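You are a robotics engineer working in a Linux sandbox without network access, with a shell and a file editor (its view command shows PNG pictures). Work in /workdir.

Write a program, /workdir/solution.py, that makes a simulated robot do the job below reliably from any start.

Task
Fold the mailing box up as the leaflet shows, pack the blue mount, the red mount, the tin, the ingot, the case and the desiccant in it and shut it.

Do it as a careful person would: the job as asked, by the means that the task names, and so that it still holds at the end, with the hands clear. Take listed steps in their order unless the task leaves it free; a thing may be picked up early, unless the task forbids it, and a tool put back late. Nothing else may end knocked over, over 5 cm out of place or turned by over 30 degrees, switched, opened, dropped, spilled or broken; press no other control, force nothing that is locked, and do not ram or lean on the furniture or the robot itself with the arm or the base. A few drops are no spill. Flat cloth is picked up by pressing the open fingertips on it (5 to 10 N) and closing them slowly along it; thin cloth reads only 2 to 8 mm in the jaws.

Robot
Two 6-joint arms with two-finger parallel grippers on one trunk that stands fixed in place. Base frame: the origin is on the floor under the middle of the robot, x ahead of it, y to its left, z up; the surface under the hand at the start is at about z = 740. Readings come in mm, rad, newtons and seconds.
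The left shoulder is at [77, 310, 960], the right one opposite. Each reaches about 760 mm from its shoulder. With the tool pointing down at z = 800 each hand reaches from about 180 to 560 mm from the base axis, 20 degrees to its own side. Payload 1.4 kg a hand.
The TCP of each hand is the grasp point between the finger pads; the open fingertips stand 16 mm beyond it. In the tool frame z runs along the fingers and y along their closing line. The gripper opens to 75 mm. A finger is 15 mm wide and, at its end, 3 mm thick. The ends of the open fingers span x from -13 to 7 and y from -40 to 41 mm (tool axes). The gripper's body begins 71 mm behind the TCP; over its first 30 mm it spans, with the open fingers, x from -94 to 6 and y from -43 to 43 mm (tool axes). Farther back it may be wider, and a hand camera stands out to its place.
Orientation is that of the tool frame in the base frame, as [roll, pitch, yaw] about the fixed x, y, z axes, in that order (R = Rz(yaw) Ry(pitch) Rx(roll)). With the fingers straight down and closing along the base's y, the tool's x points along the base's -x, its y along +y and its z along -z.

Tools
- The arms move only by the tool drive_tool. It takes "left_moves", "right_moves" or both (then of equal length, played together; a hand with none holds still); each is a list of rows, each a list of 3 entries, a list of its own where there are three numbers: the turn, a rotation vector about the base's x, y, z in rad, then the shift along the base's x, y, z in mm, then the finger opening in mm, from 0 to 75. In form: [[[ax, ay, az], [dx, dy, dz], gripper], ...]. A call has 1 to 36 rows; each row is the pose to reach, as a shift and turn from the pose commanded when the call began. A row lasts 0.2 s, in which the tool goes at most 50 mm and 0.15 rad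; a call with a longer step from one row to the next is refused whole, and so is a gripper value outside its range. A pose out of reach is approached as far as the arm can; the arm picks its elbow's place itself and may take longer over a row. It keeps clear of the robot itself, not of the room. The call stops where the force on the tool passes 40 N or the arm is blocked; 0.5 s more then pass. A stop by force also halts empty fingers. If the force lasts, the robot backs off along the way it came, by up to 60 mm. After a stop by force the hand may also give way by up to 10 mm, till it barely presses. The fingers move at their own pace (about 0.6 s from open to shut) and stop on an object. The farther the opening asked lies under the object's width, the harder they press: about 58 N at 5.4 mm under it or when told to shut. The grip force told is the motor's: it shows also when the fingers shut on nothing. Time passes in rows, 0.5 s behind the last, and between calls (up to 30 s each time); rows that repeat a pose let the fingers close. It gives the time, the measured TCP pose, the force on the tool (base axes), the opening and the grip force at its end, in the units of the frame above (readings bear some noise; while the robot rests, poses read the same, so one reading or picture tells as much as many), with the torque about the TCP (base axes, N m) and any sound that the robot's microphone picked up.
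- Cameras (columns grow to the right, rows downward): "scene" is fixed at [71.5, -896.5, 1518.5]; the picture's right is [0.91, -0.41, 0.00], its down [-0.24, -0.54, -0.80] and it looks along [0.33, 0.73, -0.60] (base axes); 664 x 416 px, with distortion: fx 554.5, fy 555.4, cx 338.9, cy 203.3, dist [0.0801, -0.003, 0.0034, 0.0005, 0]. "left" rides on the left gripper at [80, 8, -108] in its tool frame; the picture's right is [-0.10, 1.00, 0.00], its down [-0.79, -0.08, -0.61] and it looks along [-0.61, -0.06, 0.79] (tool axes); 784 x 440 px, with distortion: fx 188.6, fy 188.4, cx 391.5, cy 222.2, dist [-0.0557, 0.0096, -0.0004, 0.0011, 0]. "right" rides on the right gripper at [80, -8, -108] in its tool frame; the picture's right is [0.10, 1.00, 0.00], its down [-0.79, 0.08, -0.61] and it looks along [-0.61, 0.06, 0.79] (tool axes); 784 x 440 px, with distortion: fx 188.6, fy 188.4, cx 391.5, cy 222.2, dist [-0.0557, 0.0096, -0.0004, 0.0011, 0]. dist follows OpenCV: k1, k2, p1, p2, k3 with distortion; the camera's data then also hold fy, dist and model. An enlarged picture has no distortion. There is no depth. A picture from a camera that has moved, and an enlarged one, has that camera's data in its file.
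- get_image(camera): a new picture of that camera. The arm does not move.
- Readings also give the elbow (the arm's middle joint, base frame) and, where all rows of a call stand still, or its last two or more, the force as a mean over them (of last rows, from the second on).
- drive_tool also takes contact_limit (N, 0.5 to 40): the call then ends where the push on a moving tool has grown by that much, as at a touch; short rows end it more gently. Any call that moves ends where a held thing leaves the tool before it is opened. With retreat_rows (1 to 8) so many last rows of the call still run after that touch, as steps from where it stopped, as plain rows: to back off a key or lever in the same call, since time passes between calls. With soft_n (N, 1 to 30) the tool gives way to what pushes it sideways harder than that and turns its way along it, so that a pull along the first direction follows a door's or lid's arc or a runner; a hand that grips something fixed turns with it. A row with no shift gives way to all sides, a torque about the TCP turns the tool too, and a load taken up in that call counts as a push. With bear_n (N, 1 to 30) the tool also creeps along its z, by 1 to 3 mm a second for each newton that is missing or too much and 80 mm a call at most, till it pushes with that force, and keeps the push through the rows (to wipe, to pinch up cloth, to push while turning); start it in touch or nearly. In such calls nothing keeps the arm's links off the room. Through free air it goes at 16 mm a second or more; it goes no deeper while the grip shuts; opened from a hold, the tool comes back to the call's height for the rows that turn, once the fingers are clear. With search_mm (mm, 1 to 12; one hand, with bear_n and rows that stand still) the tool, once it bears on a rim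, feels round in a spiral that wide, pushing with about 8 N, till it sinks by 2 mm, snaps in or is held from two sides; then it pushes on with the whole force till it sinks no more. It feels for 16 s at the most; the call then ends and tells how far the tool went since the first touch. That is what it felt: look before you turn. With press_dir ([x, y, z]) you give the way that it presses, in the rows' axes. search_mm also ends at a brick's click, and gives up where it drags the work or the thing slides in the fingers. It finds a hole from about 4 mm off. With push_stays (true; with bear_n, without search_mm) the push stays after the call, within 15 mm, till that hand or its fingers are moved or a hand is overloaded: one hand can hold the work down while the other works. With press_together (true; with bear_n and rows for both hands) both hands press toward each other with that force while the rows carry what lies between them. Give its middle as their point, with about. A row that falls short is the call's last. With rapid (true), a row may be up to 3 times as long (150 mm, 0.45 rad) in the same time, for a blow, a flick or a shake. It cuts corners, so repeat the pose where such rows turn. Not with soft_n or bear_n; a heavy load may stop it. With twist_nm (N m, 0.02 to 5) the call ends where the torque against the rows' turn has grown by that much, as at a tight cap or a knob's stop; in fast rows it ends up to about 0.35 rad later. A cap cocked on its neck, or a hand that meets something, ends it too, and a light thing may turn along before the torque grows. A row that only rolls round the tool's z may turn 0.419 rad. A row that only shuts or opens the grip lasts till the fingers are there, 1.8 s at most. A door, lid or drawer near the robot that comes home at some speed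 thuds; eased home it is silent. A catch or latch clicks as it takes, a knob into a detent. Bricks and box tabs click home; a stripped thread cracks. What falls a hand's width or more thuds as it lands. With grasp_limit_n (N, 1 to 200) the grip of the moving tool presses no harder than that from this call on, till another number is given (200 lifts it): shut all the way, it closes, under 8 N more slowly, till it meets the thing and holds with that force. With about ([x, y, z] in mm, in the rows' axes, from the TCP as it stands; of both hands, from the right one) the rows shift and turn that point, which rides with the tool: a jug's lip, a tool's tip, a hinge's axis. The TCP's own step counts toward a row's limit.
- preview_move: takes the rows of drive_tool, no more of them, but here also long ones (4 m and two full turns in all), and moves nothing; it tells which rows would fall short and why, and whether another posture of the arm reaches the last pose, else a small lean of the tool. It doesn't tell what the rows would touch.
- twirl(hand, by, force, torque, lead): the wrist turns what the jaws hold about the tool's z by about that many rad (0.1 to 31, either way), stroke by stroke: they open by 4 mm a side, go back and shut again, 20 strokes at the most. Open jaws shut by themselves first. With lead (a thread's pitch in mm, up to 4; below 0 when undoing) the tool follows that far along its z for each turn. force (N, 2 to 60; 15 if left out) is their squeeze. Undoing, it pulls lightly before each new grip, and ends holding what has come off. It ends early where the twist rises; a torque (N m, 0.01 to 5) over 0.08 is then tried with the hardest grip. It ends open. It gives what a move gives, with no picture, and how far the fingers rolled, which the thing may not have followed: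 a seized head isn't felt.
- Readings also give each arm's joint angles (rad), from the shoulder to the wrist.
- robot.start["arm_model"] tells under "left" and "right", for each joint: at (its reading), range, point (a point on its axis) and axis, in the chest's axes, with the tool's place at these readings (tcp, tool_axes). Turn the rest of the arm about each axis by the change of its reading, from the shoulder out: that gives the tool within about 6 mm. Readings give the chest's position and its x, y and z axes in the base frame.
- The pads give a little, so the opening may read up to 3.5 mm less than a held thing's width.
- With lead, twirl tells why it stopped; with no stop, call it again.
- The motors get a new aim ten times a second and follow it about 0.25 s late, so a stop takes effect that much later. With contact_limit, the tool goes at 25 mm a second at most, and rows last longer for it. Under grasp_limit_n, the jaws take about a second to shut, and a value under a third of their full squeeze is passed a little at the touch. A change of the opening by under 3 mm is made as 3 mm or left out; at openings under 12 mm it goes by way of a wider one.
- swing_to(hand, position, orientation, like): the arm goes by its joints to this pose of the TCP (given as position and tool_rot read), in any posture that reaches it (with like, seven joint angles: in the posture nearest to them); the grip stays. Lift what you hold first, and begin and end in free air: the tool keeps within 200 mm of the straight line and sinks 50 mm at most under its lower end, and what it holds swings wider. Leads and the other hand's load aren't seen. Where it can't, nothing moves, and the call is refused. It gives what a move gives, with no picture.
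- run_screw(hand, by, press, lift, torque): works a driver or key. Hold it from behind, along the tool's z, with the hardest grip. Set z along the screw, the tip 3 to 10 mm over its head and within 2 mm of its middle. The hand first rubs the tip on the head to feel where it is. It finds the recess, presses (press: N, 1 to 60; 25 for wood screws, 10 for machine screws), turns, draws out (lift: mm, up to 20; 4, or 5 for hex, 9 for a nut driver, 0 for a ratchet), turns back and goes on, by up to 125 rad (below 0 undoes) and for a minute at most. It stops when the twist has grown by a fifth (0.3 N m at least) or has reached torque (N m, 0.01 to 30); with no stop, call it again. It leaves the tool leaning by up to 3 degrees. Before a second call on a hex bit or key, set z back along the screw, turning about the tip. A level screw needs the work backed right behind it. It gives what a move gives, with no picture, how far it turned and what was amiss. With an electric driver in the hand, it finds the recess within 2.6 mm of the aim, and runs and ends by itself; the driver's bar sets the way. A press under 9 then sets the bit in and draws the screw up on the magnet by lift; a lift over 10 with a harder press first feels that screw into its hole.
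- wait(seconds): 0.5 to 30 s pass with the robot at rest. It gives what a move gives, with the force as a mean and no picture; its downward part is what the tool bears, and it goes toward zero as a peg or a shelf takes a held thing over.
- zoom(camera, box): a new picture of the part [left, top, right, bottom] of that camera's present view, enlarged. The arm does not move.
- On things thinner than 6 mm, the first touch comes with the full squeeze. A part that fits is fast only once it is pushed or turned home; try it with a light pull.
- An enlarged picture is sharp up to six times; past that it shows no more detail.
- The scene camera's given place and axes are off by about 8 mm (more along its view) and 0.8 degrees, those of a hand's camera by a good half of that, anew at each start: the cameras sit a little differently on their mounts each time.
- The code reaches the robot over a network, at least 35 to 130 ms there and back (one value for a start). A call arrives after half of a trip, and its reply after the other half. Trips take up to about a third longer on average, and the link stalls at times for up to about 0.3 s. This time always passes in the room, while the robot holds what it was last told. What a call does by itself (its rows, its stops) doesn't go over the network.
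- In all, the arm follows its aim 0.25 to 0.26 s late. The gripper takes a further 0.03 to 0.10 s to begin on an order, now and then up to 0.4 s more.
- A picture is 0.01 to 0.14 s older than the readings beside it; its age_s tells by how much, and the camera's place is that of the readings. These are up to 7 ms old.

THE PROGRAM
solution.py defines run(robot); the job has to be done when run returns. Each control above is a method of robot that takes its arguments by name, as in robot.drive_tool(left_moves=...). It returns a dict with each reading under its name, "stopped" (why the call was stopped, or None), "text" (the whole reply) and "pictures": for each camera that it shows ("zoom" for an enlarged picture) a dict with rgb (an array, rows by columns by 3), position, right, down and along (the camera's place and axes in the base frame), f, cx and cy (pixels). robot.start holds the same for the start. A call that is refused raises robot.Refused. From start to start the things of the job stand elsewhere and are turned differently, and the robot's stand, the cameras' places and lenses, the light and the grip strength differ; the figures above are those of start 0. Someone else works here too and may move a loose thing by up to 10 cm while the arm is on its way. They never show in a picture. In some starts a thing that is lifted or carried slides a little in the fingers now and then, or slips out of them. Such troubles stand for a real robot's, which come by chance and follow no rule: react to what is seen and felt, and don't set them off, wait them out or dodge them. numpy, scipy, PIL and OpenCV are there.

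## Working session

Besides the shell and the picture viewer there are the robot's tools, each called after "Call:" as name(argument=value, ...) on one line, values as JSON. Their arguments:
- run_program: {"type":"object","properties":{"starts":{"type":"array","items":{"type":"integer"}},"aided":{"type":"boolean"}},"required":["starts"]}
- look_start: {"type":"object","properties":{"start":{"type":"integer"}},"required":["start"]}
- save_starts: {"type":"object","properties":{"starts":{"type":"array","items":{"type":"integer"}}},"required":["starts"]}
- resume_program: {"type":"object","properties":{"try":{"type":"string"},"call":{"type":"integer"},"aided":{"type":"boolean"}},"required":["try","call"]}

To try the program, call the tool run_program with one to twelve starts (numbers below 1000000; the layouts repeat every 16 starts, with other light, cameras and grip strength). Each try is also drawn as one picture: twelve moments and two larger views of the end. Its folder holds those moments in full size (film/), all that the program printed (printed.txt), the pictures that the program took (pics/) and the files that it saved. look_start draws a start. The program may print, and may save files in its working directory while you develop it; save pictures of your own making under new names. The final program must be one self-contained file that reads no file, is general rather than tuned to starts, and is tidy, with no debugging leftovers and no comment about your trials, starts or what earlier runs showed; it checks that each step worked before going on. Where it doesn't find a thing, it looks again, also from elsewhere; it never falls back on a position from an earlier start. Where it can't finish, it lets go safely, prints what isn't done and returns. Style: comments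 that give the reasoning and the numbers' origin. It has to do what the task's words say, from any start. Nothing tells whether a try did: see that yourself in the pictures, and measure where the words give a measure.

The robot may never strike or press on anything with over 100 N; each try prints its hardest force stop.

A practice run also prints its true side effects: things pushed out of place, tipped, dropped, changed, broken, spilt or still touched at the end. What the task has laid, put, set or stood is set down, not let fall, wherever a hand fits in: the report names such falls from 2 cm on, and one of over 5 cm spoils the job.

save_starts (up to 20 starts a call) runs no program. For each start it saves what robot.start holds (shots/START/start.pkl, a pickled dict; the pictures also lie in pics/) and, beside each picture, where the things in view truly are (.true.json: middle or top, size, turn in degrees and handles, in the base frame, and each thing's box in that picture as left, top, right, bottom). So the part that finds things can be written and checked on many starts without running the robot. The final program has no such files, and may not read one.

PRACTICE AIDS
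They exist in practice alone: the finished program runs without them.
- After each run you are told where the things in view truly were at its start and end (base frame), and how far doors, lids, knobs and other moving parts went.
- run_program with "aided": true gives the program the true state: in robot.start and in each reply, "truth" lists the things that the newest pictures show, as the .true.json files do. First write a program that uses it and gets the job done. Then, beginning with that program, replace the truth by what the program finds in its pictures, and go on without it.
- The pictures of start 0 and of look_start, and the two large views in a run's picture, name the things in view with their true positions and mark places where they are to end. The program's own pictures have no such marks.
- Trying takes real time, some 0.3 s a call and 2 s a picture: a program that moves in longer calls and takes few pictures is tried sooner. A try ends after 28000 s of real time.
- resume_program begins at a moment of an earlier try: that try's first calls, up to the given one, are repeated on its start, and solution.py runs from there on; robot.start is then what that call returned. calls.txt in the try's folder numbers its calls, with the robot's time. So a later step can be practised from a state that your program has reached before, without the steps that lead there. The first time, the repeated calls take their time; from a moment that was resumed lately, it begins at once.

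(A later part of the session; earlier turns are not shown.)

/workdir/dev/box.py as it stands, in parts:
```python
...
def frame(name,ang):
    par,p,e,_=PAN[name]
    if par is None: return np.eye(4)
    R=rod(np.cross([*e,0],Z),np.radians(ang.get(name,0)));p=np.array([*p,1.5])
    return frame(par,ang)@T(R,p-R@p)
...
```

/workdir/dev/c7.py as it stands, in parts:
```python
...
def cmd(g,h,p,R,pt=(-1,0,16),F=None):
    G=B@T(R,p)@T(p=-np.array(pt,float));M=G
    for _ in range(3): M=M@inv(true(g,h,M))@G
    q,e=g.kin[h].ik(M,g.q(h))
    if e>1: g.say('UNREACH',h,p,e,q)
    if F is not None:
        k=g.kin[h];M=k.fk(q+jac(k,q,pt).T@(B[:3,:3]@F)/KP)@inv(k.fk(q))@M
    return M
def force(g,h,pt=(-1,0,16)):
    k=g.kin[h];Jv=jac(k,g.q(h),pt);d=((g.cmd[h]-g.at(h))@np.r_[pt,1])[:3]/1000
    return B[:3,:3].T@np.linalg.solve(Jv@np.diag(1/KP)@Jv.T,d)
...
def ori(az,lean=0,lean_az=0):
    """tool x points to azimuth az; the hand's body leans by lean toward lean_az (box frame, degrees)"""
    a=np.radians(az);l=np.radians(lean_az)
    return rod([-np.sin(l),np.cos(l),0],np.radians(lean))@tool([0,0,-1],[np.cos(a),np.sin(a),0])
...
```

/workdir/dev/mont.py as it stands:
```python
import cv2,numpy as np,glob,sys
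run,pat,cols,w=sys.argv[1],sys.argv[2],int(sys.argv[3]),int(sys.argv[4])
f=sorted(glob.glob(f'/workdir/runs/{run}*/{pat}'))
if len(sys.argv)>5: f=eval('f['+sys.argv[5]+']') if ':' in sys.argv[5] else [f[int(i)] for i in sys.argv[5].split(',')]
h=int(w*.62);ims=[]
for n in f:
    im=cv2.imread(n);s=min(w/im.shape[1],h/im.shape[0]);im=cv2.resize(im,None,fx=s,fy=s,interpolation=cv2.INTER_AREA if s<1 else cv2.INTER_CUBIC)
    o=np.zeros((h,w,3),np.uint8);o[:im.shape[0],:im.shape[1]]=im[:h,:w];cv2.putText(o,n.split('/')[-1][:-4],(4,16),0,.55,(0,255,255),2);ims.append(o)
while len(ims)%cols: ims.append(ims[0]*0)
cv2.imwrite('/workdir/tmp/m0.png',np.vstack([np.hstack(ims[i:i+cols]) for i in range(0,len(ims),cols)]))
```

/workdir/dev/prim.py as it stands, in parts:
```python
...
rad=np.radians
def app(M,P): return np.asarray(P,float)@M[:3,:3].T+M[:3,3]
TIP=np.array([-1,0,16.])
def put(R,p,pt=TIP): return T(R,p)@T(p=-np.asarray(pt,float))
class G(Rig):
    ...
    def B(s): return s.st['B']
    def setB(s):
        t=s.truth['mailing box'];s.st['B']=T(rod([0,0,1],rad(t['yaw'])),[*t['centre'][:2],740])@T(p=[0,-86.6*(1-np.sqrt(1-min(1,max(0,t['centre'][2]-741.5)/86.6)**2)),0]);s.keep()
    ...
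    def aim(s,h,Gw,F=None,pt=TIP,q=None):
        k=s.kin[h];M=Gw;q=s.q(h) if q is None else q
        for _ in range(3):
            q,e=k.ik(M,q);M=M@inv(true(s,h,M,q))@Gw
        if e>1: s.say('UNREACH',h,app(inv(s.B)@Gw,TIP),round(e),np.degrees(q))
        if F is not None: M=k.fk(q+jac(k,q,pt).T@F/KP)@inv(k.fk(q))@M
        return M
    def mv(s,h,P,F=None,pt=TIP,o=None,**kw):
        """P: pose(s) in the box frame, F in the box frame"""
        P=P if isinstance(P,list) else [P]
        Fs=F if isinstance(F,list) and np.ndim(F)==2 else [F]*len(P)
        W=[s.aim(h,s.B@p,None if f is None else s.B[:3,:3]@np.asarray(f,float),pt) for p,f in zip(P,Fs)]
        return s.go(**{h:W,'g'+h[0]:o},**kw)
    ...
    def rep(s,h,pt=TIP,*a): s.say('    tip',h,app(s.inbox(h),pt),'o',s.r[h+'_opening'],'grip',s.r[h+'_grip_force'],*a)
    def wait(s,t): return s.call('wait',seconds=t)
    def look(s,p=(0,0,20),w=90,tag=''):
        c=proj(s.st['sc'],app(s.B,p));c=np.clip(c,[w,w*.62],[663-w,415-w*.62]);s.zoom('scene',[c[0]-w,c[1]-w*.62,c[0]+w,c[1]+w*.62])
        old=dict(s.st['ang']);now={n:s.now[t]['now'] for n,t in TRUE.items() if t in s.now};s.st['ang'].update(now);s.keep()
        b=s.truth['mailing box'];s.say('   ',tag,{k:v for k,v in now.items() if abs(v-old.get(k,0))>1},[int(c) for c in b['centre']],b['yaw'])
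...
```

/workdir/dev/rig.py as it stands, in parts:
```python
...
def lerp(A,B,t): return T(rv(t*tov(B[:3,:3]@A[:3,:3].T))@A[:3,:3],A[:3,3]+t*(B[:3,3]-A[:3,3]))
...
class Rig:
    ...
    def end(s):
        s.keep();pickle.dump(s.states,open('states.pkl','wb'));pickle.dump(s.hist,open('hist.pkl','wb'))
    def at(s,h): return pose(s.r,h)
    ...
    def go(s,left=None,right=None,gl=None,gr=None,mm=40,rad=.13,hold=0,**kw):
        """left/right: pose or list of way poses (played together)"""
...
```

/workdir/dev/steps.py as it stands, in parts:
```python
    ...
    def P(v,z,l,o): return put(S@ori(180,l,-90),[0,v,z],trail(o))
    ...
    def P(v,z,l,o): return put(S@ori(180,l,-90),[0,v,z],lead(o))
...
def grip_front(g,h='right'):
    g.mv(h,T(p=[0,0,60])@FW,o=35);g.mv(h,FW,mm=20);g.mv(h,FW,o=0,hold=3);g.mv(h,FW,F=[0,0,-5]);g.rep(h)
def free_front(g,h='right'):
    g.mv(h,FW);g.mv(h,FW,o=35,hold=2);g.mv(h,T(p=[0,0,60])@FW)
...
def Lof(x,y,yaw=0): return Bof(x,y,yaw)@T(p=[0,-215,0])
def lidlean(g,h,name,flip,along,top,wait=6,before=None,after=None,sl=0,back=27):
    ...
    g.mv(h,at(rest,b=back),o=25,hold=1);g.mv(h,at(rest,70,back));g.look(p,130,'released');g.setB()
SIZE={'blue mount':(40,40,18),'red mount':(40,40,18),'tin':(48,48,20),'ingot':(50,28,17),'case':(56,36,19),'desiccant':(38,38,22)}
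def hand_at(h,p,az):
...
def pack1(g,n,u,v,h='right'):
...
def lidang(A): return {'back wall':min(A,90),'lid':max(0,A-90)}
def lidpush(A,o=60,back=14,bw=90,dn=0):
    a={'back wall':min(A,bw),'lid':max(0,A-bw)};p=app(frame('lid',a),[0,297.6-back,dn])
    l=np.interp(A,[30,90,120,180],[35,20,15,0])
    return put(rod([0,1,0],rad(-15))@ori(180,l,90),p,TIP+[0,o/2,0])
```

```bash
cd /workdir; cat runs/055*/log.txt | cut -c1-220; python3 dev/mont.py 055 'pics/*zoom.png' 4 400 -12:
```

```text
[468] go l at[402.3 -13.7 855.4] err[ 1.6 -3.8  2.8] [-0.4 -0.2 -0. ] F[3.8, -3.7, 1.2] o59.8 
[469] go l at[403.3  12.8 842.9] err[ 0.3 -5.   3. ] [-0.7 -0.1 -0. ] F[-1.3, 0.4, 0.1] o0.0 
[469]     tip left [ -4.3 -41.5  92.1] o 0.0 grip 41.0
[470]     shut {'back wall': 90.0, 'lid': 73.2} [407, 43, 741] 1.0
[471] go r at[ 417.7 -115.6  827.3] err[ 3.  -0.3  1.5] [-0.2 -0.2 -0.2] F[-0.5, 0.2, 1.8] o40.1 
[472] go r at[412.8 -52.9 825.1] err[-0.4  1.   0.5] [-0.   0.1  0.2] F[-2.3, -2.8, 0.1] o40.1 
[473] go r at[412.3 -31.6 831.2] err[ 0.9 -7.4 -1.6] [-1.1  0.5 -0.9] F[-1.2, -2.5, 0.8] o40.1 
[473]     tip right [ -0.5 -68.   78.3] o 40.1 grip 0.0
[474]     pushed {'back wall': 85.8, 'lid': 78.4, 'flap': 93.0} [407, 47, 741] 0.0
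[475] go l at[403.1  10.8 833.1] err[ 0.3 -2.6  6.9] [-0.7 -0.2 -0.1] F[-3.9, 2.2, 3.1] o0.0 
[476] go r at[413.1 -29.  824.7] err[ 1.6 -3.9  1. ] [-0.9  0.3 -0.6] F[-1.5, -1.7, 2.7] o40.1 
[477]     166 {'lid': 83.6, 'flap': 91.3} [408, 51, 741] 1.0
[478] go l at[401.5  10.6 814.1] err[ 1.3 -2.7  5.9] [-1.  -0.3  0. ] F[-0.3, 0.4, 2.6] o0.0 
[478]     tip left [ -5.9 -43.3  63.2] o 0.0 grip 41.0
[479]     172 {'lid': 89.0, 'flap': 89.9} [408, 51, 741] 1.0
[480] go r at[ 414.5 -114.6  817.5] err[-0.1  0.6 -3.3] [-0.2  0.2 -0.1] F[1.0, 1.4, -0.6] o40.1 
[481]     right off {} [408, 51, 741] 1.0
[482] go l at[402.    8.7 799.3] err[ 2.3 -3.  10.2] [-1.2 -0.5  0. ] F[-1.0, 0.8, 3.0] o0.0 
[482]     tip left [ -5.2 -45.1  48.5] o 0.0 grip 40.7
[483]     3 {'near back ear': 92.5, 'back wall': 89.6, 'lid': 92.7} [408, 51, 741] 1.0
[484] go l at[402.    9.2 798.6] err[ 10.1 -11.1  20.8] [-3.5 -2.3 -0.1] F[-0.8, 0.0, 7.3] o0.0 
[484]     tip left [ -5.2 -44.6  47.9] o 0.0 grip 41.1
[485]     6 {} [408, 51, 741] 1.0
[486] go l at[401.3   9.2 797.5] err[ 26.  -29.   40.7] [-7.9 -5.4 -0.1] F[-0.2, 1.6, 12.1] o0.0 
[486]     tip left [ -5.9 -44.5  46.7] o 0.0 grip 40.8
[487]     12 {} [408, 51, 741] 1.0
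[489] go l at[405.6   6.3 801.2] err[-1.6  2.9  0.1] [-0.   0.7  0.4] F[5.9, -4.2, -0.4] o0.0 
[490] go l at[405.5  13.3 837.1] err[-1.9 -0.5 -4. ] [0.2 0.3 0.3] F[-1.0, 0.3, -1.7] o0.0 
[490]     tip left [ -1.9 -41.   86.6] o 0.0 grip 40.8
[491]     up {'near back ear': 89.3, 'back wall': 86.1, 'lid': 80.7} [408, 51, 741] 1.0
[492] go l at[407.4  65.3 938.1] err[ 0.1  0.8 -2.7] [0.4 0.1 0.2] F[-3.1, 0.5, -4.4] o0.0 
[493]     off {'near back ear': 86.8, 'back wall': 51.5, 'lid': 56.3} [408, 51, 741] 1.0
[495]     later {} [408, 51, 741] 1.0
```

View /workdir/tmp/m0.png

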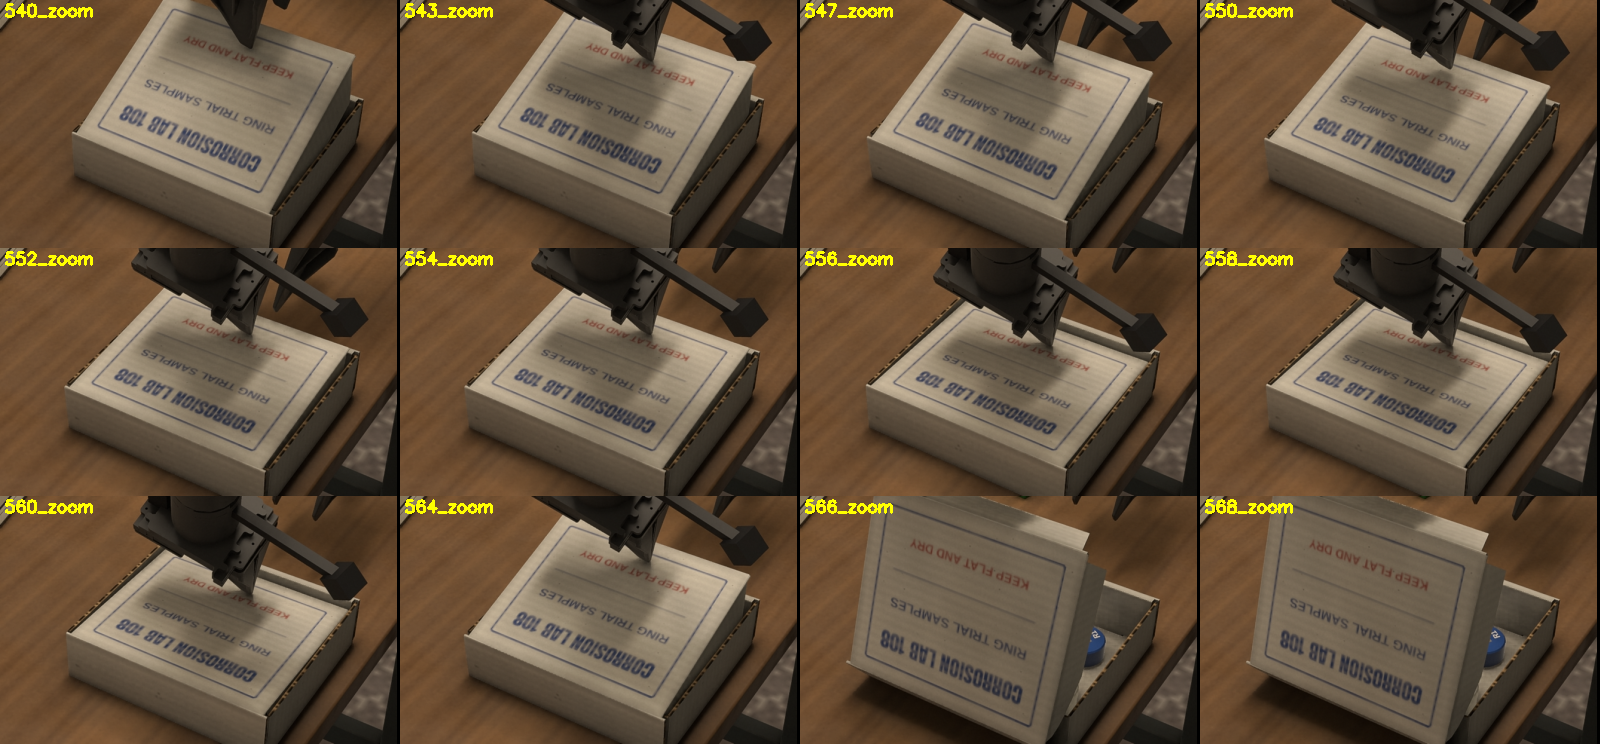

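```bash
cd /workdir; cat > dev/exp.py <<'E'
from steps import *
def run(robot):
    g=G(robot,('051',367))
    try: main(g)
    except Short: pass
    finally: g.end()
def main(g):
    g.go(right=T(ori(180),[330,-300,930]))
    lidlean(g,'left','flap',-1,0,94,after=Lof(400,265),wait=3)
    g.go(left=T(ori(180),[330,450,950]))
    for n,c,y in (('blue mount',[373,-186,749],0),('red mount',[502,-272,749],0),('tin',[481,-377,750],0),('ingot',[696,-197,748],-62),('case',[607,-236,749],175),('desiccant',[401,-302,751],0)): g.truth[n]=dict(centre=c,yaw=y)
    for n,u,v in (('tin',-50,45),('desiccant',0,45),('red mount',50,45),('blue mount',-50,-25)): pack1(g,n,u,v)
    h='left';L=lambda tag:g.look((0,20,80),170,tag)
    g.setB();grip_front(g)
    g.mv(h,T(p=[0,45,70])@lidpush(29),o=60);g.mv(h,T(p=[0,25,0])@lidpush(29));g.mv(h,[lidpush(A) for A in range(29,91,10)],mm=20);L(90)
    free_front(g);g.mv('right',put(ori(230,20,-90),[-20,-300,140]))
    g.mv(h,[lidpush(A) for A in range(90,141,10)],mm=20);L(140)
E
```

```text
(no output)
```

Call:
resume_program(try="051_start7", call=367, aided=true)

```text
start 7: the program ran to its end; ended at 783 s after 61 calls; force stops 0; side effects: rt box lid is still touched; picture: runs/056_start7/film.png
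truly, at the start (base frame, mm): mailing box middle [468.0, 92.0, 741.0], turned -3.0 degrees; blue mount middle [373.0, -186.0, 749.0], turned -61.0 degrees; mailing box inside top [468.0, 94.0, 743.0], turned -3.0 degrees; red mount middle [502.0, -272.0, 749.0], turned -158.0 degrees; tin middle [481.0, -377.0, 750.0], turned 49.0 degrees; ingot middle [696.0, -197.0, 748.0], turned -62.0 degrees; case middle [607.0, -236.0, 749.0], turned 175.0 degrees; desiccant middle [401.0, -302.0, 751.0], turned 25.0 degrees; mailing box left front ear middle [342.0, -14.0, 741.0], turned to -0.0 degrees (shut 90.0, open 0.0); mailing box left side middle [348.0, 99.0, 741.0], turned to 0.0 degrees (shut 90.0, open 0.0); mailing box left back ear middle [354.0, 209.0, 741.0], turned to 0.0 degrees (shut 90.0, open 0.0); mailing box front wall middle [463.0, -18.0, 741.0], turned to -0.0 degrees (shut 90.0, open 0.0); mailing box wall top middle [461.0, -45.0, 741.0], turned to -0.0 degrees (shut 90.0, open 0.0); mailing box inner wall middle [460.0, -72.0, 741.0], turned to 0.0 degrees (shut 90.0, open 0.0); mailing box back wall middle [474.0, 203.0, 741.0], turned to -0.0 degrees (shut 90.0, open 0.0); mailing box left lid wing middle [369.0, 317.0, 741.0], turned to 0.0 degrees (shut 90.0, open 0.0)
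truly, at the end (base frame, mm): mailing box middle [403.0, 48.0, 741.0], turned 0.0 degrees; blue mount middle [353.0, 18.0, 752.0], turned -31.0 degrees; tin middle [348.0, 86.0, 753.0], turned 112.0 degrees; ingot middle [696.0, -197.0, 748.0], turned -62.0 degrees; case middle [607.0, -236.0, 749.0], turned 175.0 degrees; desiccant middle [400.0, 88.0, 754.0], turned 74.0 degrees; mailing box lid flap middle [403.0, -7.0, 895.0], turned to 50.5 degrees (shut 90.0, open 0.0); mailing box lid middle [403.0, 73.0, 844.0], turned to 47.9 degrees (shut 90.0, open 0.0); mailing box wall top middle [403.0, -36.0, 790.0], turned to 80.2 degrees (shut 90.0, open 0.0); mailing box left lid wing middle [310.0, 58.0, 832.0], turned to 87.2 degrees (shut 90.0, open 0.0); mailing box right lid wing middle [496.0, 58.0, 832.0], turned to 88.9 degrees (shut 90.0, open 0.0); mailing box inner wall middle [403.0, -32.0, 767.0], turned to 98.9 degrees (shut 90.0, open 0.0); mailing box front wall middle [403.0, -39.0, 766.0], turned to 89.5 degrees (shut 90.0, open 0.0); mailing box right front ear middle [471.0, -35.0, 766.0], turned to 89.6 degrees (shut 90.0, open 0.0); mailing box left side middle [306.0, 48.0, 766.0], turned to 88.7 degrees (shut 90.0, open 0.0); mailing box right side middle [500.0, 48.0, 766.0], turned to 89.2 degrees (shut 90.0, open 0.0)
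truly, parts that move: mailing box left front ear turns from 90 (shut) to 0 (open) degrees: -0 at the start, -0 to -0 on the way, -0 at the end; mailing box left side turns from 90 (shut) to 0 (open) degrees: 0 at the start, 0 to 88.7 on the way, 88.7 at the end; mailing box left back ear turns from 90 (shut) to 0 (open) degrees: 0 at the start, 0 to 88.9 on the way, 88.9 at the end; mailing box front wall turns from 90 (shut) to 0 (open) degrees: -0 at the start, -0 to 89.6 on the way, 89.5 at the end; mailing box wall top turns from 90 (shut) to 0 (open) degrees: -0 at the start, -0 to 80.7 on the way, 80.2 at the end; mailing box inner wall turns from 90 (shut) to 0 (open) degrees: 0 at the start, 0 to 99.8 on the way, 98.9 at the end; mailing box back wall turns from 90 (shut) to 0 (open) degrees: -0 at the start, -0 to 82.4 on the way, 82.4 at the end; mailing box left lid wing turns from 90 (shut) to 0 (open) degrees: 0 at the start, 0 to 87.3 on the way, 87.2 at the end
```

```bash
cd /workdir; grep -v '] go' runs/056*/log.txt | cut -c1-220; python3 dev/mont.py 056 'pics/*zoom.png' 4 400 -4:
```

```text
[370]     tip left [  2.2 297.4  29.4] o 3.6 grip 6.2
[371]     leaned {'flap': 88.6} [399, 172, 781] 0.0
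[377]     released {'flap': 50.7} [403, 50, 741] 0.0
[381]     tip right [  80.2 -428.     5.7] o 46.2 grip 26.2
[387]     tin {} [403, 50, 741] 0.0
[390]     tip right [   1.4 -352.8    5.8] o 36.6 grip 21.3
[396]     desiccant {} [403, 50, 741] 0.0
[399]     tip right [ 101.1 -321.2    5.2] o 38.8 grip 21.3
[405]     red mount {} [403, 50, 741] 0.0
[408]     tip right [ -28.9 -235.3    3.7] o 38.2 grip 26.3
[414]     blue mount {} [403, 50, 741] 0.0
[418]     tip right [  0.4 -82.7  21.9] o 8.8 grip 32.6
[422]     90 {'inner wall': 99.7, 'lid': 6.8} [403, 48, 742] 0.0
[428]     140 {'lid': 47.9} [403, 48, 741] 0.0
```

View /workdir/tmp/m0.png

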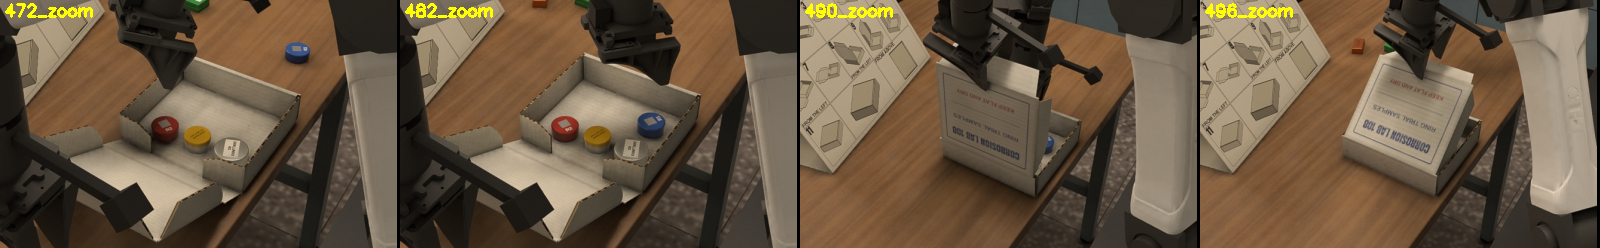

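```bash
cd /workdir; cat >> dev/steps.py <<'E'
def lidpress(A,o=0,back=40):
    return put(rod([0,1,0],rad(-15))@ori(180,30,90),app(frame('lid',lidang(A)),[0,297.6-back,0]),TIP+[0,o/2,0])
def flapat(al,ga,r=26,o=26,lean=62,bw=88):
    F=frame('flap',{'back wall':bw,'lid':180-al-bw,'flap':ga});pt=TIP+[0,o/2+3,0]
    return put(ori(180,lean,-90),app(F,[0,297.6+r,0]),pt),F[:3,2],pt
E
cat > dev/exp.py <<'E'
from steps import *
def run(robot):
    g=G(robot,('056',428))
    try: main(g)
    except Short: pass
    finally: g.end()
def main(g):
    h='left';L=lambda tag:g.look((0,0,50),90,tag);g.setB();P=lidpress
    g.mv(h,[P(145,60),P(148,30),P(152,0),P(155)],o=[60,30,0,0],mm=10,F=[0,0,-2]);g.rep(h);L('shut')
    M,n,pt=flapat(25,51);g.mv('right',T(p=[0,-70,30])@M,o=26);g.mv('right',T(p=-12*n)@M);g.mv('right',M,mm=6);g.rep('right',pt);L('touch')
    M,n,pt=flapat(22,63);g.mv('right',M,F=2.5*n,pt=pt,mm=5);g.rep('right',pt,app(M,pt));L('hold')
    R=ori(90,45,85);g.mv(h,[T(p=[0,30,40])@P(155),put(R,[0,150,110])]);L('left off');g.mv(h,put(R,[0,115,18]),o=60);g.mv(h,put(R,[0,92,18]),mm=8);g.rep(h);L('behind')
    for al,ga,N in ((20,72,5),(19,82,7.5),(18,92,10),(17,99,13)):
        M,n,pt=flapat(al,ga);a=g.aim('right',g.B@M,g.B[:3,:3]@(N*n),pt);b=g.aim(h,g.B@put(R,[0,91,18]),g.B[:3,:3]@[0,-N*n[1],0])
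        g.go(left=b,right=a,mm=5);g.rep(h);g.rep('right',pt,app(M,pt));L((al,ga))
    for al,fz in ((14,-1),(11,-3)):
        M,n,pt=flapat(al,97);g.mv('right',M,F=[0,13,fz-1],pt=pt,mm=4);g.rep('right',pt,app(M,pt));L(al)
    g.go(left=g.aim(h,g.B@put(R,[0,92,18])),right=g.aim('right',g.B@T(p=[0,-12,3])@M),mm=6);L('eased')
    g.mv('right',T(p=[0,-80,40])@M);g.mv(h,put(R,[0,130,100]));L('free');g.wait(5);L('free')
    g.mv(h,T(p=[0,0,50])@P(172),o=0)
    for F in (3,8,14):
        g.mv(h,P(180),F=[0,0,-F],mm=8,hold=2);g.rep(h);L(F)
    g.mv(h,P(180));g.mv(h,T(p=[0,10,40])@P(180),mm=10);g.rep(h);L('up');g.mv(h,T(p=[0,60,140])@P(180));g.wait(30);L('later')
E
```

```text
(no output)
```

Call:
resume_program(try="056_start7", call=428, aided=true)

```text
start 7: the program ran to its end; ended at 862 s after 45 calls; force stops 0; side effects: rt box lid is still touched; picture: runs/057_start7/film.png
truly, at the start (base frame, mm): mailing box middle [468.0, 92.0, 741.0], turned -3.0 degrees; blue mount middle [373.0, -186.0, 749.0], turned -61.0 degrees; mailing box inside top [468.0, 94.0, 743.0], turned -3.0 degrees; red mount middle [502.0, -272.0, 749.0], turned -158.0 degrees; tin middle [481.0, -377.0, 750.0], turned 49.0 degrees; ingot middle [696.0, -197.0, 748.0], turned -62.0 degrees; case middle [607.0, -236.0, 749.0], turned 175.0 degrees; desiccant middle [401.0, -302.0, 751.0], turned 25.0 degrees; mailing box left front ear middle [342.0, -14.0, 741.0], turned to -0.0 degrees (shut 90.0, open 0.0); mailing box left side middle [348.0, 99.0, 741.0], turned to 0.0 degrees (shut 90.0, open 0.0); mailing box left back ear middle [354.0, 209.0, 741.0], turned to 0.0 degrees (shut 90.0, open 0.0); mailing box front wall middle [463.0, -18.0, 741.0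], turned to -0.0 degrees (shut 90.0, open 0.0); mailing box wall top middle [461.0, -45.0, 741.0], turned to -0.0 degrees (shut 90.0, open 0.0); mailing box inner wall middle [460.0, -72.0, 741.0], turned to 0.0 degrees (shut 90.0, open 0.0); mailing box back wall middle [474.0, 203.0, 741.0], turned to -0.0 degrees (shut 90.0, open 0.0); mailing box left lid wing middle [369.0, 317.0, 741.0], turned to 0.0 degrees (shut 90.0, open 0.0)
truly, at the end (base frame, mm): mailing box middle [402.0, 29.0, 741.0], turned -1.0 degrees; blue mount middle [351.0, 0.0, 752.0], turned -33.0 degrees; red mount middle [453.0, 73.0, 752.0], turned -118.0 degrees; tin middle [348.0, 70.0, 753.0], turned 111.0 degrees; ingot middle [696.0, -197.0, 748.0], turned -62.0 degrees; case middle [607.0, -236.0, 749.0], turned 175.0 degrees; desiccant middle [400.0, 71.0, 754.0], turned 72.0 degrees; mailing box lid flap middle [403.0, 50.0, 939.0], turned to 28.9 degrees (shut 90.0, open 0.0); mailing box wall top middle [400.0, -54.0, 790.0], turned to 80.4 degrees (shut 90.0, open 0.0); mailing box lid middle [404.0, 103.0, 856.0], turned to 57.7 degrees (shut 90.0, open 0.0); mailing box front wall middle [400.0, -57.0, 766.0], turned to 89.5 degrees (shut 90.0, open 0.0); mailing box inner wall middle [400.0, -50.0, 767.0], turned to 98.7 degrees (shut 90.0, open 0.0); mailing box right front ear middle [468.0, -56.0, 766.0], turned to 89.6 degrees (shut 90.0, open 0.0); mailing box left front ear middle [332.0, -52.0, 766.0], turned to 89.6 degrees (shut 90.0, open 0.0); mailing box left lid wing middle [310.0, 87.0, 850.0], turned to 87.2 degrees (shut 90.0, open 0.0); mailing box right lid wing middle [496.0, 83.0, 850.0], turned to 88.6 degrees (shut 90.0, open 0.0)
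truly, parts that move: mailing box left front ear turns from 90 (shut) to 0 (open) degrees: -0 at the start, -0 to 89.6 on the way, 89.6 at the end; mailing box left side turns from 90 (shut) to 0 (open) degrees: 0 at the start, 0 to 88.9 on the way, 88.9 at the end; mailing box left back ear turns from 90 (shut) to 0 (open) degrees: 0 at the start, 0 to 89.8 on the way, 87.6 at the end; mailing box front wall turns from 90 (shut) to 0 (open) degrees: -0 at the start, -0 to 90.6 on the way, 89.5 at the end; mailing box wall top turns from 90 (shut) to 0 (open) degrees: -0 at the start, -0 to 80.7 on the way, 80.4 at the end; mailing box inner wall turns from 90 (shut) to 0 (open) degrees: 0 at the start, 0 to 99.8 on the way, 98.7 at the end; mailing box back wall turns from 90 (shut) to 0 (open) degrees: -0 at the start, -0 to 90.4 on the way, 85.5 at the end; mailing box left lid wing turns from 90 (shut) to 0 (open) degrees: 0 at the start, 0 to 87.6 on the way, 87.2 at the end
```

```bash
cd /workdir; grep -v '] go' runs/057*/log.txt | cut -c1-220; python3 dev/mont.py 057 'pics/*zoom.png' 5 340 -20:
```

```text
[429]     tip left [ -1.8 -23.6 101.7] o 0.0 grip 37.5
[430]     shut {'lid': 66.1} [403, 47, 741] 0.0
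[433]     tip right [  1.  -85.8 111.6] o 25.8 grip 0.0
[434]     touch {} [403, 47, 741] 0.0
[435]     tip right [ -0.7 -84.4  92.2] o 26.0 grip 0.0 [  0.  -83.8  94.4]
[436]     hold {'lid': 67.9, 'flap': 55.3} [403, 47, 741] 0.0
[438]     left off {'back wall': 90.4} [403, 47, 741] 0.0
[440]     tip left [ 0.7 93.1 19. ] o 59.8 grip 0.0
[441]     behind {'near back ear': 89.8, 'far back ear': 89.8} [403, 47, 741] 0.0
[442]     tip left [ 0.8 88.7 20.2] o 59.8 grip 0.0
[442]     tip right [ -1.6 -82.5  80.6] o 25.8 grip 0.1 [  0.  -82.4  85.5]
[443]     (20, 72) {'flap': 69.9} [403, 45, 741] -1.0
[444]     tip left [ 0.8 83.8 21.6] o 59.8 grip 0.1
[444]     tip right [ -2.5 -76.6  75.8] o 25.8 grip 0.1 [  0.  -79.3  79.9]
[445]     (19, 82) {'back wall': 85.5, 'flap': 86.7} [403, 39, 741] -1.0
[446]     tip left [-0.6 83.  20.5] o 59.8 grip 0.0
[446]     tip right [ -1.4 -73.4  77.5] o 25.8 grip 0.0 [  0.  -75.7  75.1]
[447]     (18, 92) {} [403, 39, 741] -1.0
[448]     tip left [-1.6 82.8 21.5] o 59.8 grip 0.1
[448]     tip right [  0.5 -69.2  86.6] o 25.8 grip 0.0 [  0.  -73.   71.4]
[449]     (17, 99) {'flap': 80.4} [403, 39, 741] -1.0
[450]     tip right [  0.6 -69.1  86. ] o 26.0 grip 0.6 [  0.  -74.8  63.1]
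[451]     14 {} [403, 39, 741] -1.0
[452]     tip right [  1.  -69.3  84.8] o 26.4 grip 2.1 [  0.  -75.3  54.5]
[453]     11 {'flap': 82.2} [403, 40, 741] -1.0
[455]     eased {'front wall': 89.5, 'flap': 57.7} [402, 41, 741] -1.0
[458]     free {'back wall': 50.4, 'lid': 46.2} [402, 31, 741] -1.0
[460]     free {} [402, 31, 741] -1.0
[462]     tip left [ -0.3 -37.7  59. ] o 0.0 grip 39.9
[463]     3 {'lid': 86.5, 'flap': 31.4} [402, 29, 741] -1.0
[464]     tip left [ -0.6 -37.   57. ] o 0.0 grip 39.9
[465]     8 {'flap': 25.2} [402, 29, 741] -1.0
[466]     tip left [ -1.1 -35.6  54.8] o 0.0 grip 39.9
[467]     14 {'lid': 88.4, 'flap': 11.5} [402, 29, 741] -1.0
[469]     tip left [ -1.6 -27.6  87.5] o 0.0 grip 40.2
[470]     up {'back wall': 85.5, 'lid': 76.5, 'flap': 28.7} [402, 29, 741] -1.0
[473]     later {'lid': 57.7} [402, 29, 741] -1.0
```

View /workdir/tmp/m0.png

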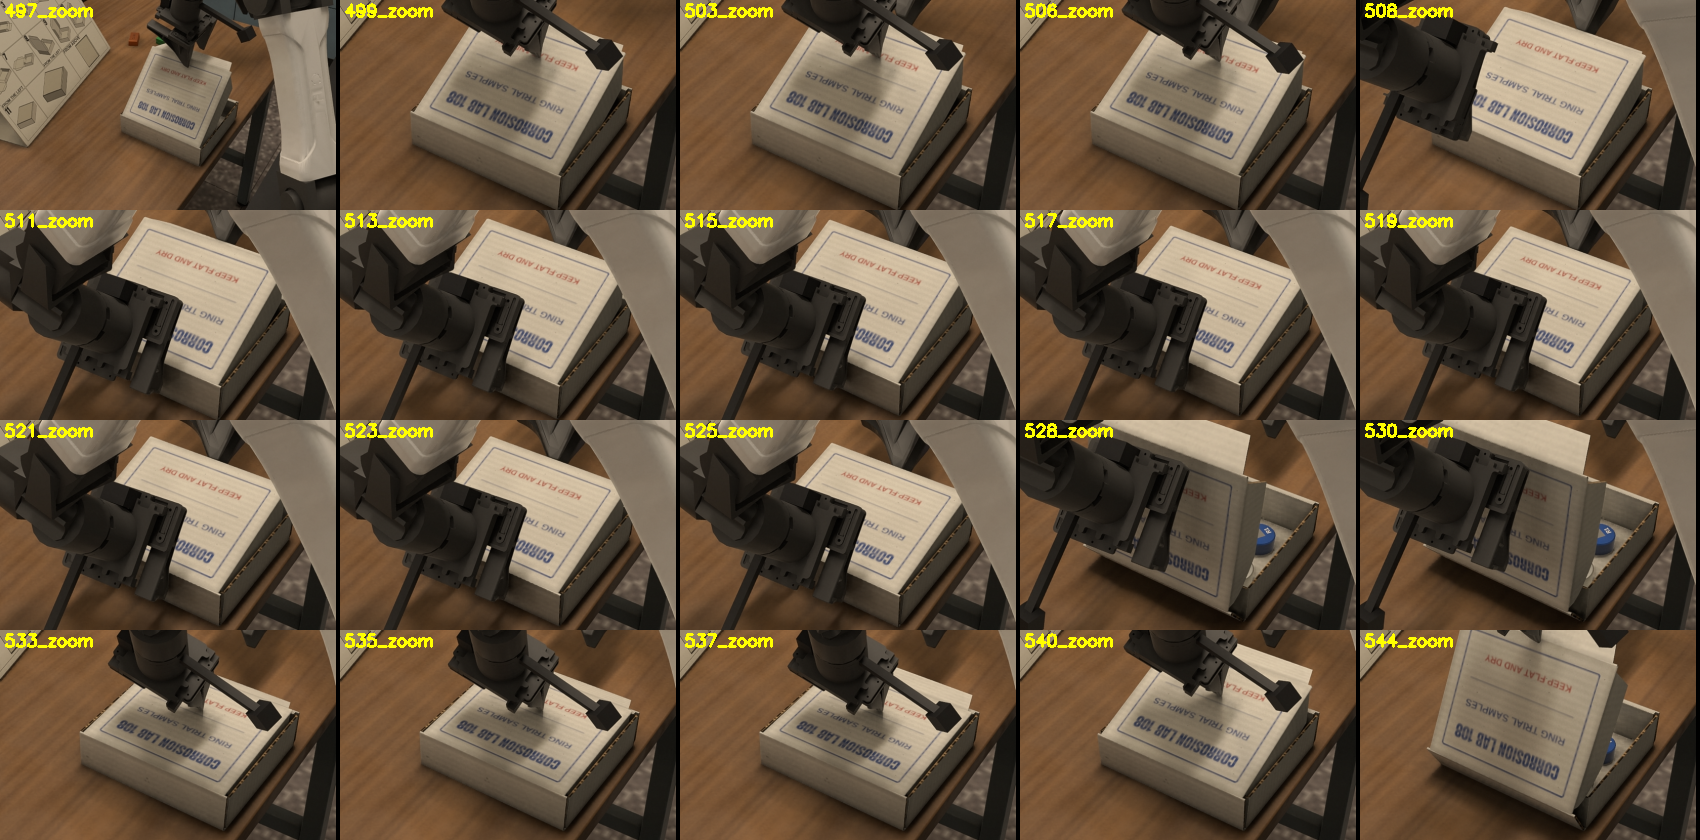

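```bash
cd /workdir; cat >> dev/steps.py <<'E'
def servo(g,n=1,gain=1,mm=6,**W):
    for _ in range(n):
        C={}
        for h,P in W.items():
            M=g.aim(h,g.B@P);A=g.at(h);C[h]=lerp(A,M,gain)@inv(A)@g.cmd[h]
        g.go(**C,mm=mm,rad=.05)
def flapat(al,ga,r=26,o=56,lean=30,bw=87):
    F=frame('flap',{'back wall':bw,'lid':180-al-bw,'flap':ga});pt=TIP+[0,-o/2,0]
    return put(rod([0,1,0],rad(-8))@ori(180,lean,-90),app(F,[0,297.6+r,0]),pt),F[:3,2],pt
E
cat > dev/exp.py <<'E'
from steps import *
from c7 import force
def run(robot):
    g=G(robot,('057',430))
    try: main(g)
    except Short: pass
    finally: g.end()
def main(g):
    h='left';L=lambda tag:g.look((0,0,50),90,tag);g.setB();P=lidpress
    g.mv(h,P(155,back=90),F=[0,0,-3],mm=10)
    M,n,pt=flapat(25,51);g.mv('right',T(p=[0,-70,30])@M,o=56);g.mv('right',T(p=-12*n)@M);g.mv('right',M,mm=6);g.rep('right',pt);L('touch')
    M,n,pt=flapat(22,63);g.mv('right',M,F=2.5*n,pt=pt,mm=5);g.rep('right',pt,app(M,pt));L('hold')
    R=ori(90,45,85);S=put(R,[0,92.5,18]);g.mv(h,[T(p=[0,30,40])@P(155,back=90),put(R,[0,150,110])]);g.mv(h,put(R,[0,115,18]),o=60);g.mv(h,S,mm=8);g.rep(h);L('behind')
    for al,ga in ((21,70),(20,78),(19,86),(19,92),(18.5,96),(18,96),(15,96),(12,96),(11,96)):
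        M,n,pt=flapat(al,ga);servo(g,2,left=S,right=M);g.rep(h,TIP,force(g,h));g.rep('right',pt,app(M,pt),force(g,'right',pt));L((al,ga))
E
```

```text
(no output)
```

Call:
resume_program(try="057_start7", call=430, aided=true)

```text
start 7: the program ran to its end; ended at 816 s after 38 calls; force stops 0; side effects: rt box back is still touched; rt box flap is still touched; picture: runs/058_start7/film.png
truly, at the start (base frame, mm): mailing box middle [468.0, 92.0, 741.0], turned -3.0 degrees; blue mount middle [373.0, -186.0, 749.0], turned -61.0 degrees; mailing box inside top [468.0, 94.0, 743.0], turned -3.0 degrees; red mount middle [502.0, -272.0, 749.0], turned -158.0 degrees; tin middle [481.0, -377.0, 750.0], turned 49.0 degrees; ingot middle [696.0, -197.0, 748.0], turned -62.0 degrees; case middle [607.0, -236.0, 749.0], turned 175.0 degrees; desiccant middle [401.0, -302.0, 751.0], turned 25.0 degrees; mailing box left front ear middle [342.0, -14.0, 741.0], turned to -0.0 degrees (shut 90.0, open 0.0); mailing box left side middle [348.0, 99.0, 741.0], turned to 0.0 degrees (shut 90.0, open 0.0); mailing box left back ear middle [354.0, 209.0, 741.0], turned to 0.0 degrees (shut 90.0, open 0.0); mailing box front wall middle [463.0, -18.0, 741.0], turned to -0.0 degrees (shut 90.0, open 0.0); mailing box wall top middle [461.0, -45.0, 741.0], turned to -0.0 degrees (shut 90.0, open 0.0); mailing box inner wall middle [460.0, -72.0, 741.0], turned to 0.0 degrees (shut 90.0, open 0.0); mailing box back wall middle [474.0, 203.0, 741.0], turned to -0.0 degrees (shut 90.0, open 0.0); mailing box left lid wing middle [369.0, 317.0, 741.0], turned to 0.0 degrees (shut 90.0, open 0.0)
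truly, at the end (base frame, mm): mailing box middle [404.0, 46.0, 741.0], turned 0.0 degrees; ingot middle [696.0, -197.0, 748.0], turned -62.0 degrees; case middle [607.0, -236.0, 749.0], turned 175.0 degrees; mailing box back wall middle [405.0, 135.0, 766.0], turned to 86.0 degrees (shut 90.0, open 0.0); mailing box lid flap middle [404.0, -28.0, 811.0], turned to 86.0 degrees (shut 90.0, open 0.0); mailing box wall top middle [403.0, -37.0, 790.0], turned to 80.2 degrees (shut 90.0, open 0.0); mailing box inner wall middle [404.0, -33.0, 767.0], turned to 98.8 degrees (shut 90.0, open 0.0); mailing box front wall middle [403.0, -40.0, 766.0], turned to 89.5 degrees (shut 90.0, open 0.0); mailing box left back ear middle [335.0, 130.0, 766.0], turned to 89.2 degrees (shut 90.0, open 0.0); mailing box lid middle [404.0, 57.0, 810.0], turned to 79.6 degrees (shut 90.0, open 0.0); mailing box left front ear middle [336.0, -37.0, 766.0], turned to 89.6 degrees (shut 90.0, open 0.0); mailing box left lid wing middle [311.0, 50.0, 792.0], turned to 87.1 degrees (shut 90.0, open 0.0); mailing box right lid wing middle [497.0, 49.0, 792.0], turned to 88.7 degrees (shut 90.0, open 0.0); mailing box left side middle [307.0, 47.0, 766.0], turned to 88.7 degrees (shut 90.0, open 0.0); leaflet middle [776.0, 100.0, 873.0], turned -78.0 degrees
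truly, parts that move: mailing box left front ear turns from 90 (shut) to 0 (open) degrees: -0 at the start, -0 to 89.6 on the way, 89.6 at the end; mailing box left side turns from 90 (shut) to 0 (open) degrees: 0 at the start, 0 to 88.7 on the way, 88.7 at the end; mailing box left back ear turns from 90 (shut) to 0 (open) degrees: 0 at the start, 0 to 89.4 on the way, 89.2 at the end; mailing box front wall turns from 90 (shut) to 0 (open) degrees: -0 at the start, -0 to 89.5 on the way, 89.5 at the end; mailing box wall top turns from 90 (shut) to 0 (open) degrees: -0 at the start, -0 to 80.2 on the way, 80.2 at the end; mailing box inner wall turns from 90 (shut) to 0 (open) degrees: 0 at the start, 0 to 98.9 on the way, 98.8 at the end; mailing box back wall turns from 90 (shut) to 0 (open) degrees: -0 at the start, -0 to 90.5 on the way, 86 at the end; mailing box left lid wing turns from 90 (shut) to 0 (open) degrees: 0 at the start, 0 to 87.2 on the way, 87.1 at the end
```

```bash
cd /workdir; grep -v '] go' runs/058*/log.txt | cut -c1-220; python3 dev/mont.py 058 'pics/*zoom.png' 4 340 -8:
```

```text
[434]     tip right [  1.6 -82.9 112.1] o 55.9 grip 0.0
[435]     touch {'near back ear': 89.4, 'back wall': 87.3, 'lid': 75.1} [402, 48, 741] 0.0
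[436]     tip right [ -1.7 -79.6  93.4] o 55.9 grip 0.0 [  0.  -82.9  94.4]
[437]     hold {} [402, 48, 741] 0.0
[440]     tip left [ 1.8 95.3 19.2] o 60.2 grip 0.0
[441]     behind {'back wall': 85.0, 'lid': 73.2, 'flap': 51.6} [403, 48, 741] 0.0
[443]     tip left [-1.2 93.5 15.3] o 60.2 grip 0.1 [ 0.  -1.5 -0.1]
[443]     tip right [ -1.6 -81.8  88.6] o 55.9 grip 0.6 [  0.  -81.5  89. ] [ 0.5  0.9 -1.8]
[444]     (21, 70) {'flap': 54.9} [403, 47, 741] 0.0
[446]     tip left [-1.8 93.5 16.6] o 60.2 grip 0.1 [ 0.2 -1.3  1.3]
[446]     tip right [ -1.6 -81.7  81.3] o 55.9 grip 0.0 [  0.  -79.4  83.7] [ 0.6  1.5 -0.8]
[447]     (20, 78) {'lid': 75.8, 'flap': 57.5} [403, 47, 741] 0.0
[449]     tip left [ 1.  93.1 17.9] o 60.2 grip 0.1 [ 0.2 -1.9  0.9]
[449]     tip right [ -0.7 -78.3  79.7] o 55.9 grip 0.6 [  0.  -76.8  79. ] [ 0.9  2.8 -2.1]
[450]     (19, 86) {'flap': 66.6} [403, 46, 741] 0.0
[452]     tip left [ 0.1 93.3 18.3] o 60.2 grip 0.1 [ 0.1 -2.4  0.6]
[452]     tip right [ -0.5 -75.9  75.7] o 56.1 grip 1.1 [  0.  -74.3  77.9] [ 0.7  2.8 -0.8]
[453]     (19, 92) {'flap': 73.8} [403, 46, 741] 0.0
[455]     tip left [-0.2 93.1 18.2] o 60.2 grip 0.1 [ 0.2 -2.9  0.2]
[455]     tip right [  0.5 -72.7  76.7] o 56.1 grip 0.7 [  0.  -72.9  75.9] [ 0.8  3.2 -1.7]
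[456]     (18.5, 96) {'flap': 80.1} [404, 46, 741] 0.0
[458]     tip left [-0.1 92.8 18.1] o 60.2 grip 0.1 [ 0.3 -3.2 -0.1]
[458]     tip right [  0.5 -72.6  73.7] o 56.1 grip 0.8 [  0.  -73.1  74.5] [ 0.7  3.1 -1.8]
[459]     (18, 96) {'flap': 81.5} [404, 46, 741] 0.0
[461]     tip left [ 0.  92.8 18. ] o 60.2 grip 0.0 [ 0.3 -3.5 -0.4]
[461]     tip right [  0.5 -73.5  66. ] o 56.1 grip 1.5 [  0.  -74.2  66. ] [ 0.6  2.7 -1.5]
[462]     (15, 96) {'lid': 78.2, 'flap': 82.8} [404, 46, 741] 0.0
[464]     tip left [ 0.7 92.6 18. ] o 60.2 grip 0.1 [ 0.2 -3.6 -0.3]
[464]     tip right [  0.8 -74.4  59.5] o 55.9 grip 0.6 [  0.  -74.8  57.4] [ 0.8  3.4 -3.4]
[465]     (12, 96) {'lid': 79.6} [404, 46, 741] 0.0
[467]     tip left [-0.6 92.6 17.5] o 60.2 grip 0.0 [ 0.2 -3.5  0.2]
[467]     tip right [  1.6 -74.7  55.9] o 55.9 grip 0.8 [  0.  -75.   54.5] [ 0.6  3.7 -4.2]
[468]     (11, 96) {'flap': 86.0} [404, 46, 741] 0.0
```

View /workdir/tmp/m0.png

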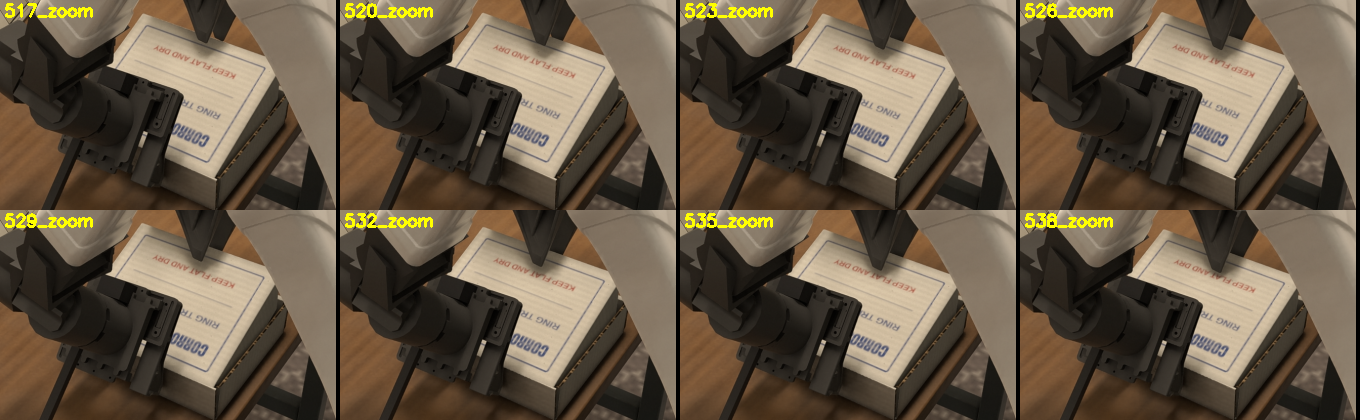

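```bash
cd /workdir; cat > dev/exp.py <<'E'
from steps import *
from c7 import force
def run(robot):
    g=G(robot,('058',468))
    try: main(g)
    except Short: pass
    finally: g.end()
def main(g):
    h='left';L=lambda tag:g.look((0,0,50),90,tag);P=lidpress
    R=ori(90,45,85);S=put(R,[0,92.5,18]);pt=TIP+[0,-28,0]
    Q=lambda v,z,l:put(rod([0,1,0],rad(-8))@ori(180,l,-90),[0,v,z],pt)
    for w in ((-72,57,30),(-69,57,28),(-67,57,24),(-67,57,18),(-70,57,13),(-76,57,8)):
        M=Q(*w);servo(g,2,left=S,right=M);g.rep('right',pt,force(g,'right',pt));L(w)
    g.go(left=g.aim(h,g.B@put(R,[0,94,18])),right=g.aim('right',g.B@Q(-84,57,6)),mm=6);L('eased')
    g.mv('right',Q(-100,120,6));g.mv(h,put(R,[0,130,100]));L('free');g.wait(5);L('free')
    g.mv(h,T(p=[0,0,50])@P(172),o=0)
    for F in (3,8,14):
        g.mv(h,P(180),F=[0,0,-F],mm=8,hold=2);g.rep(h);L(F)
    g.mv(h,P(180));g.mv(h,T(p=[0,10,40])@P(180),mm=10);g.rep(h);L('up');g.mv(h,T(p=[0,60,140])@P(180));g.wait(30);L('later');g.wait(30);L('later')
E
```

```text
(no output)
```

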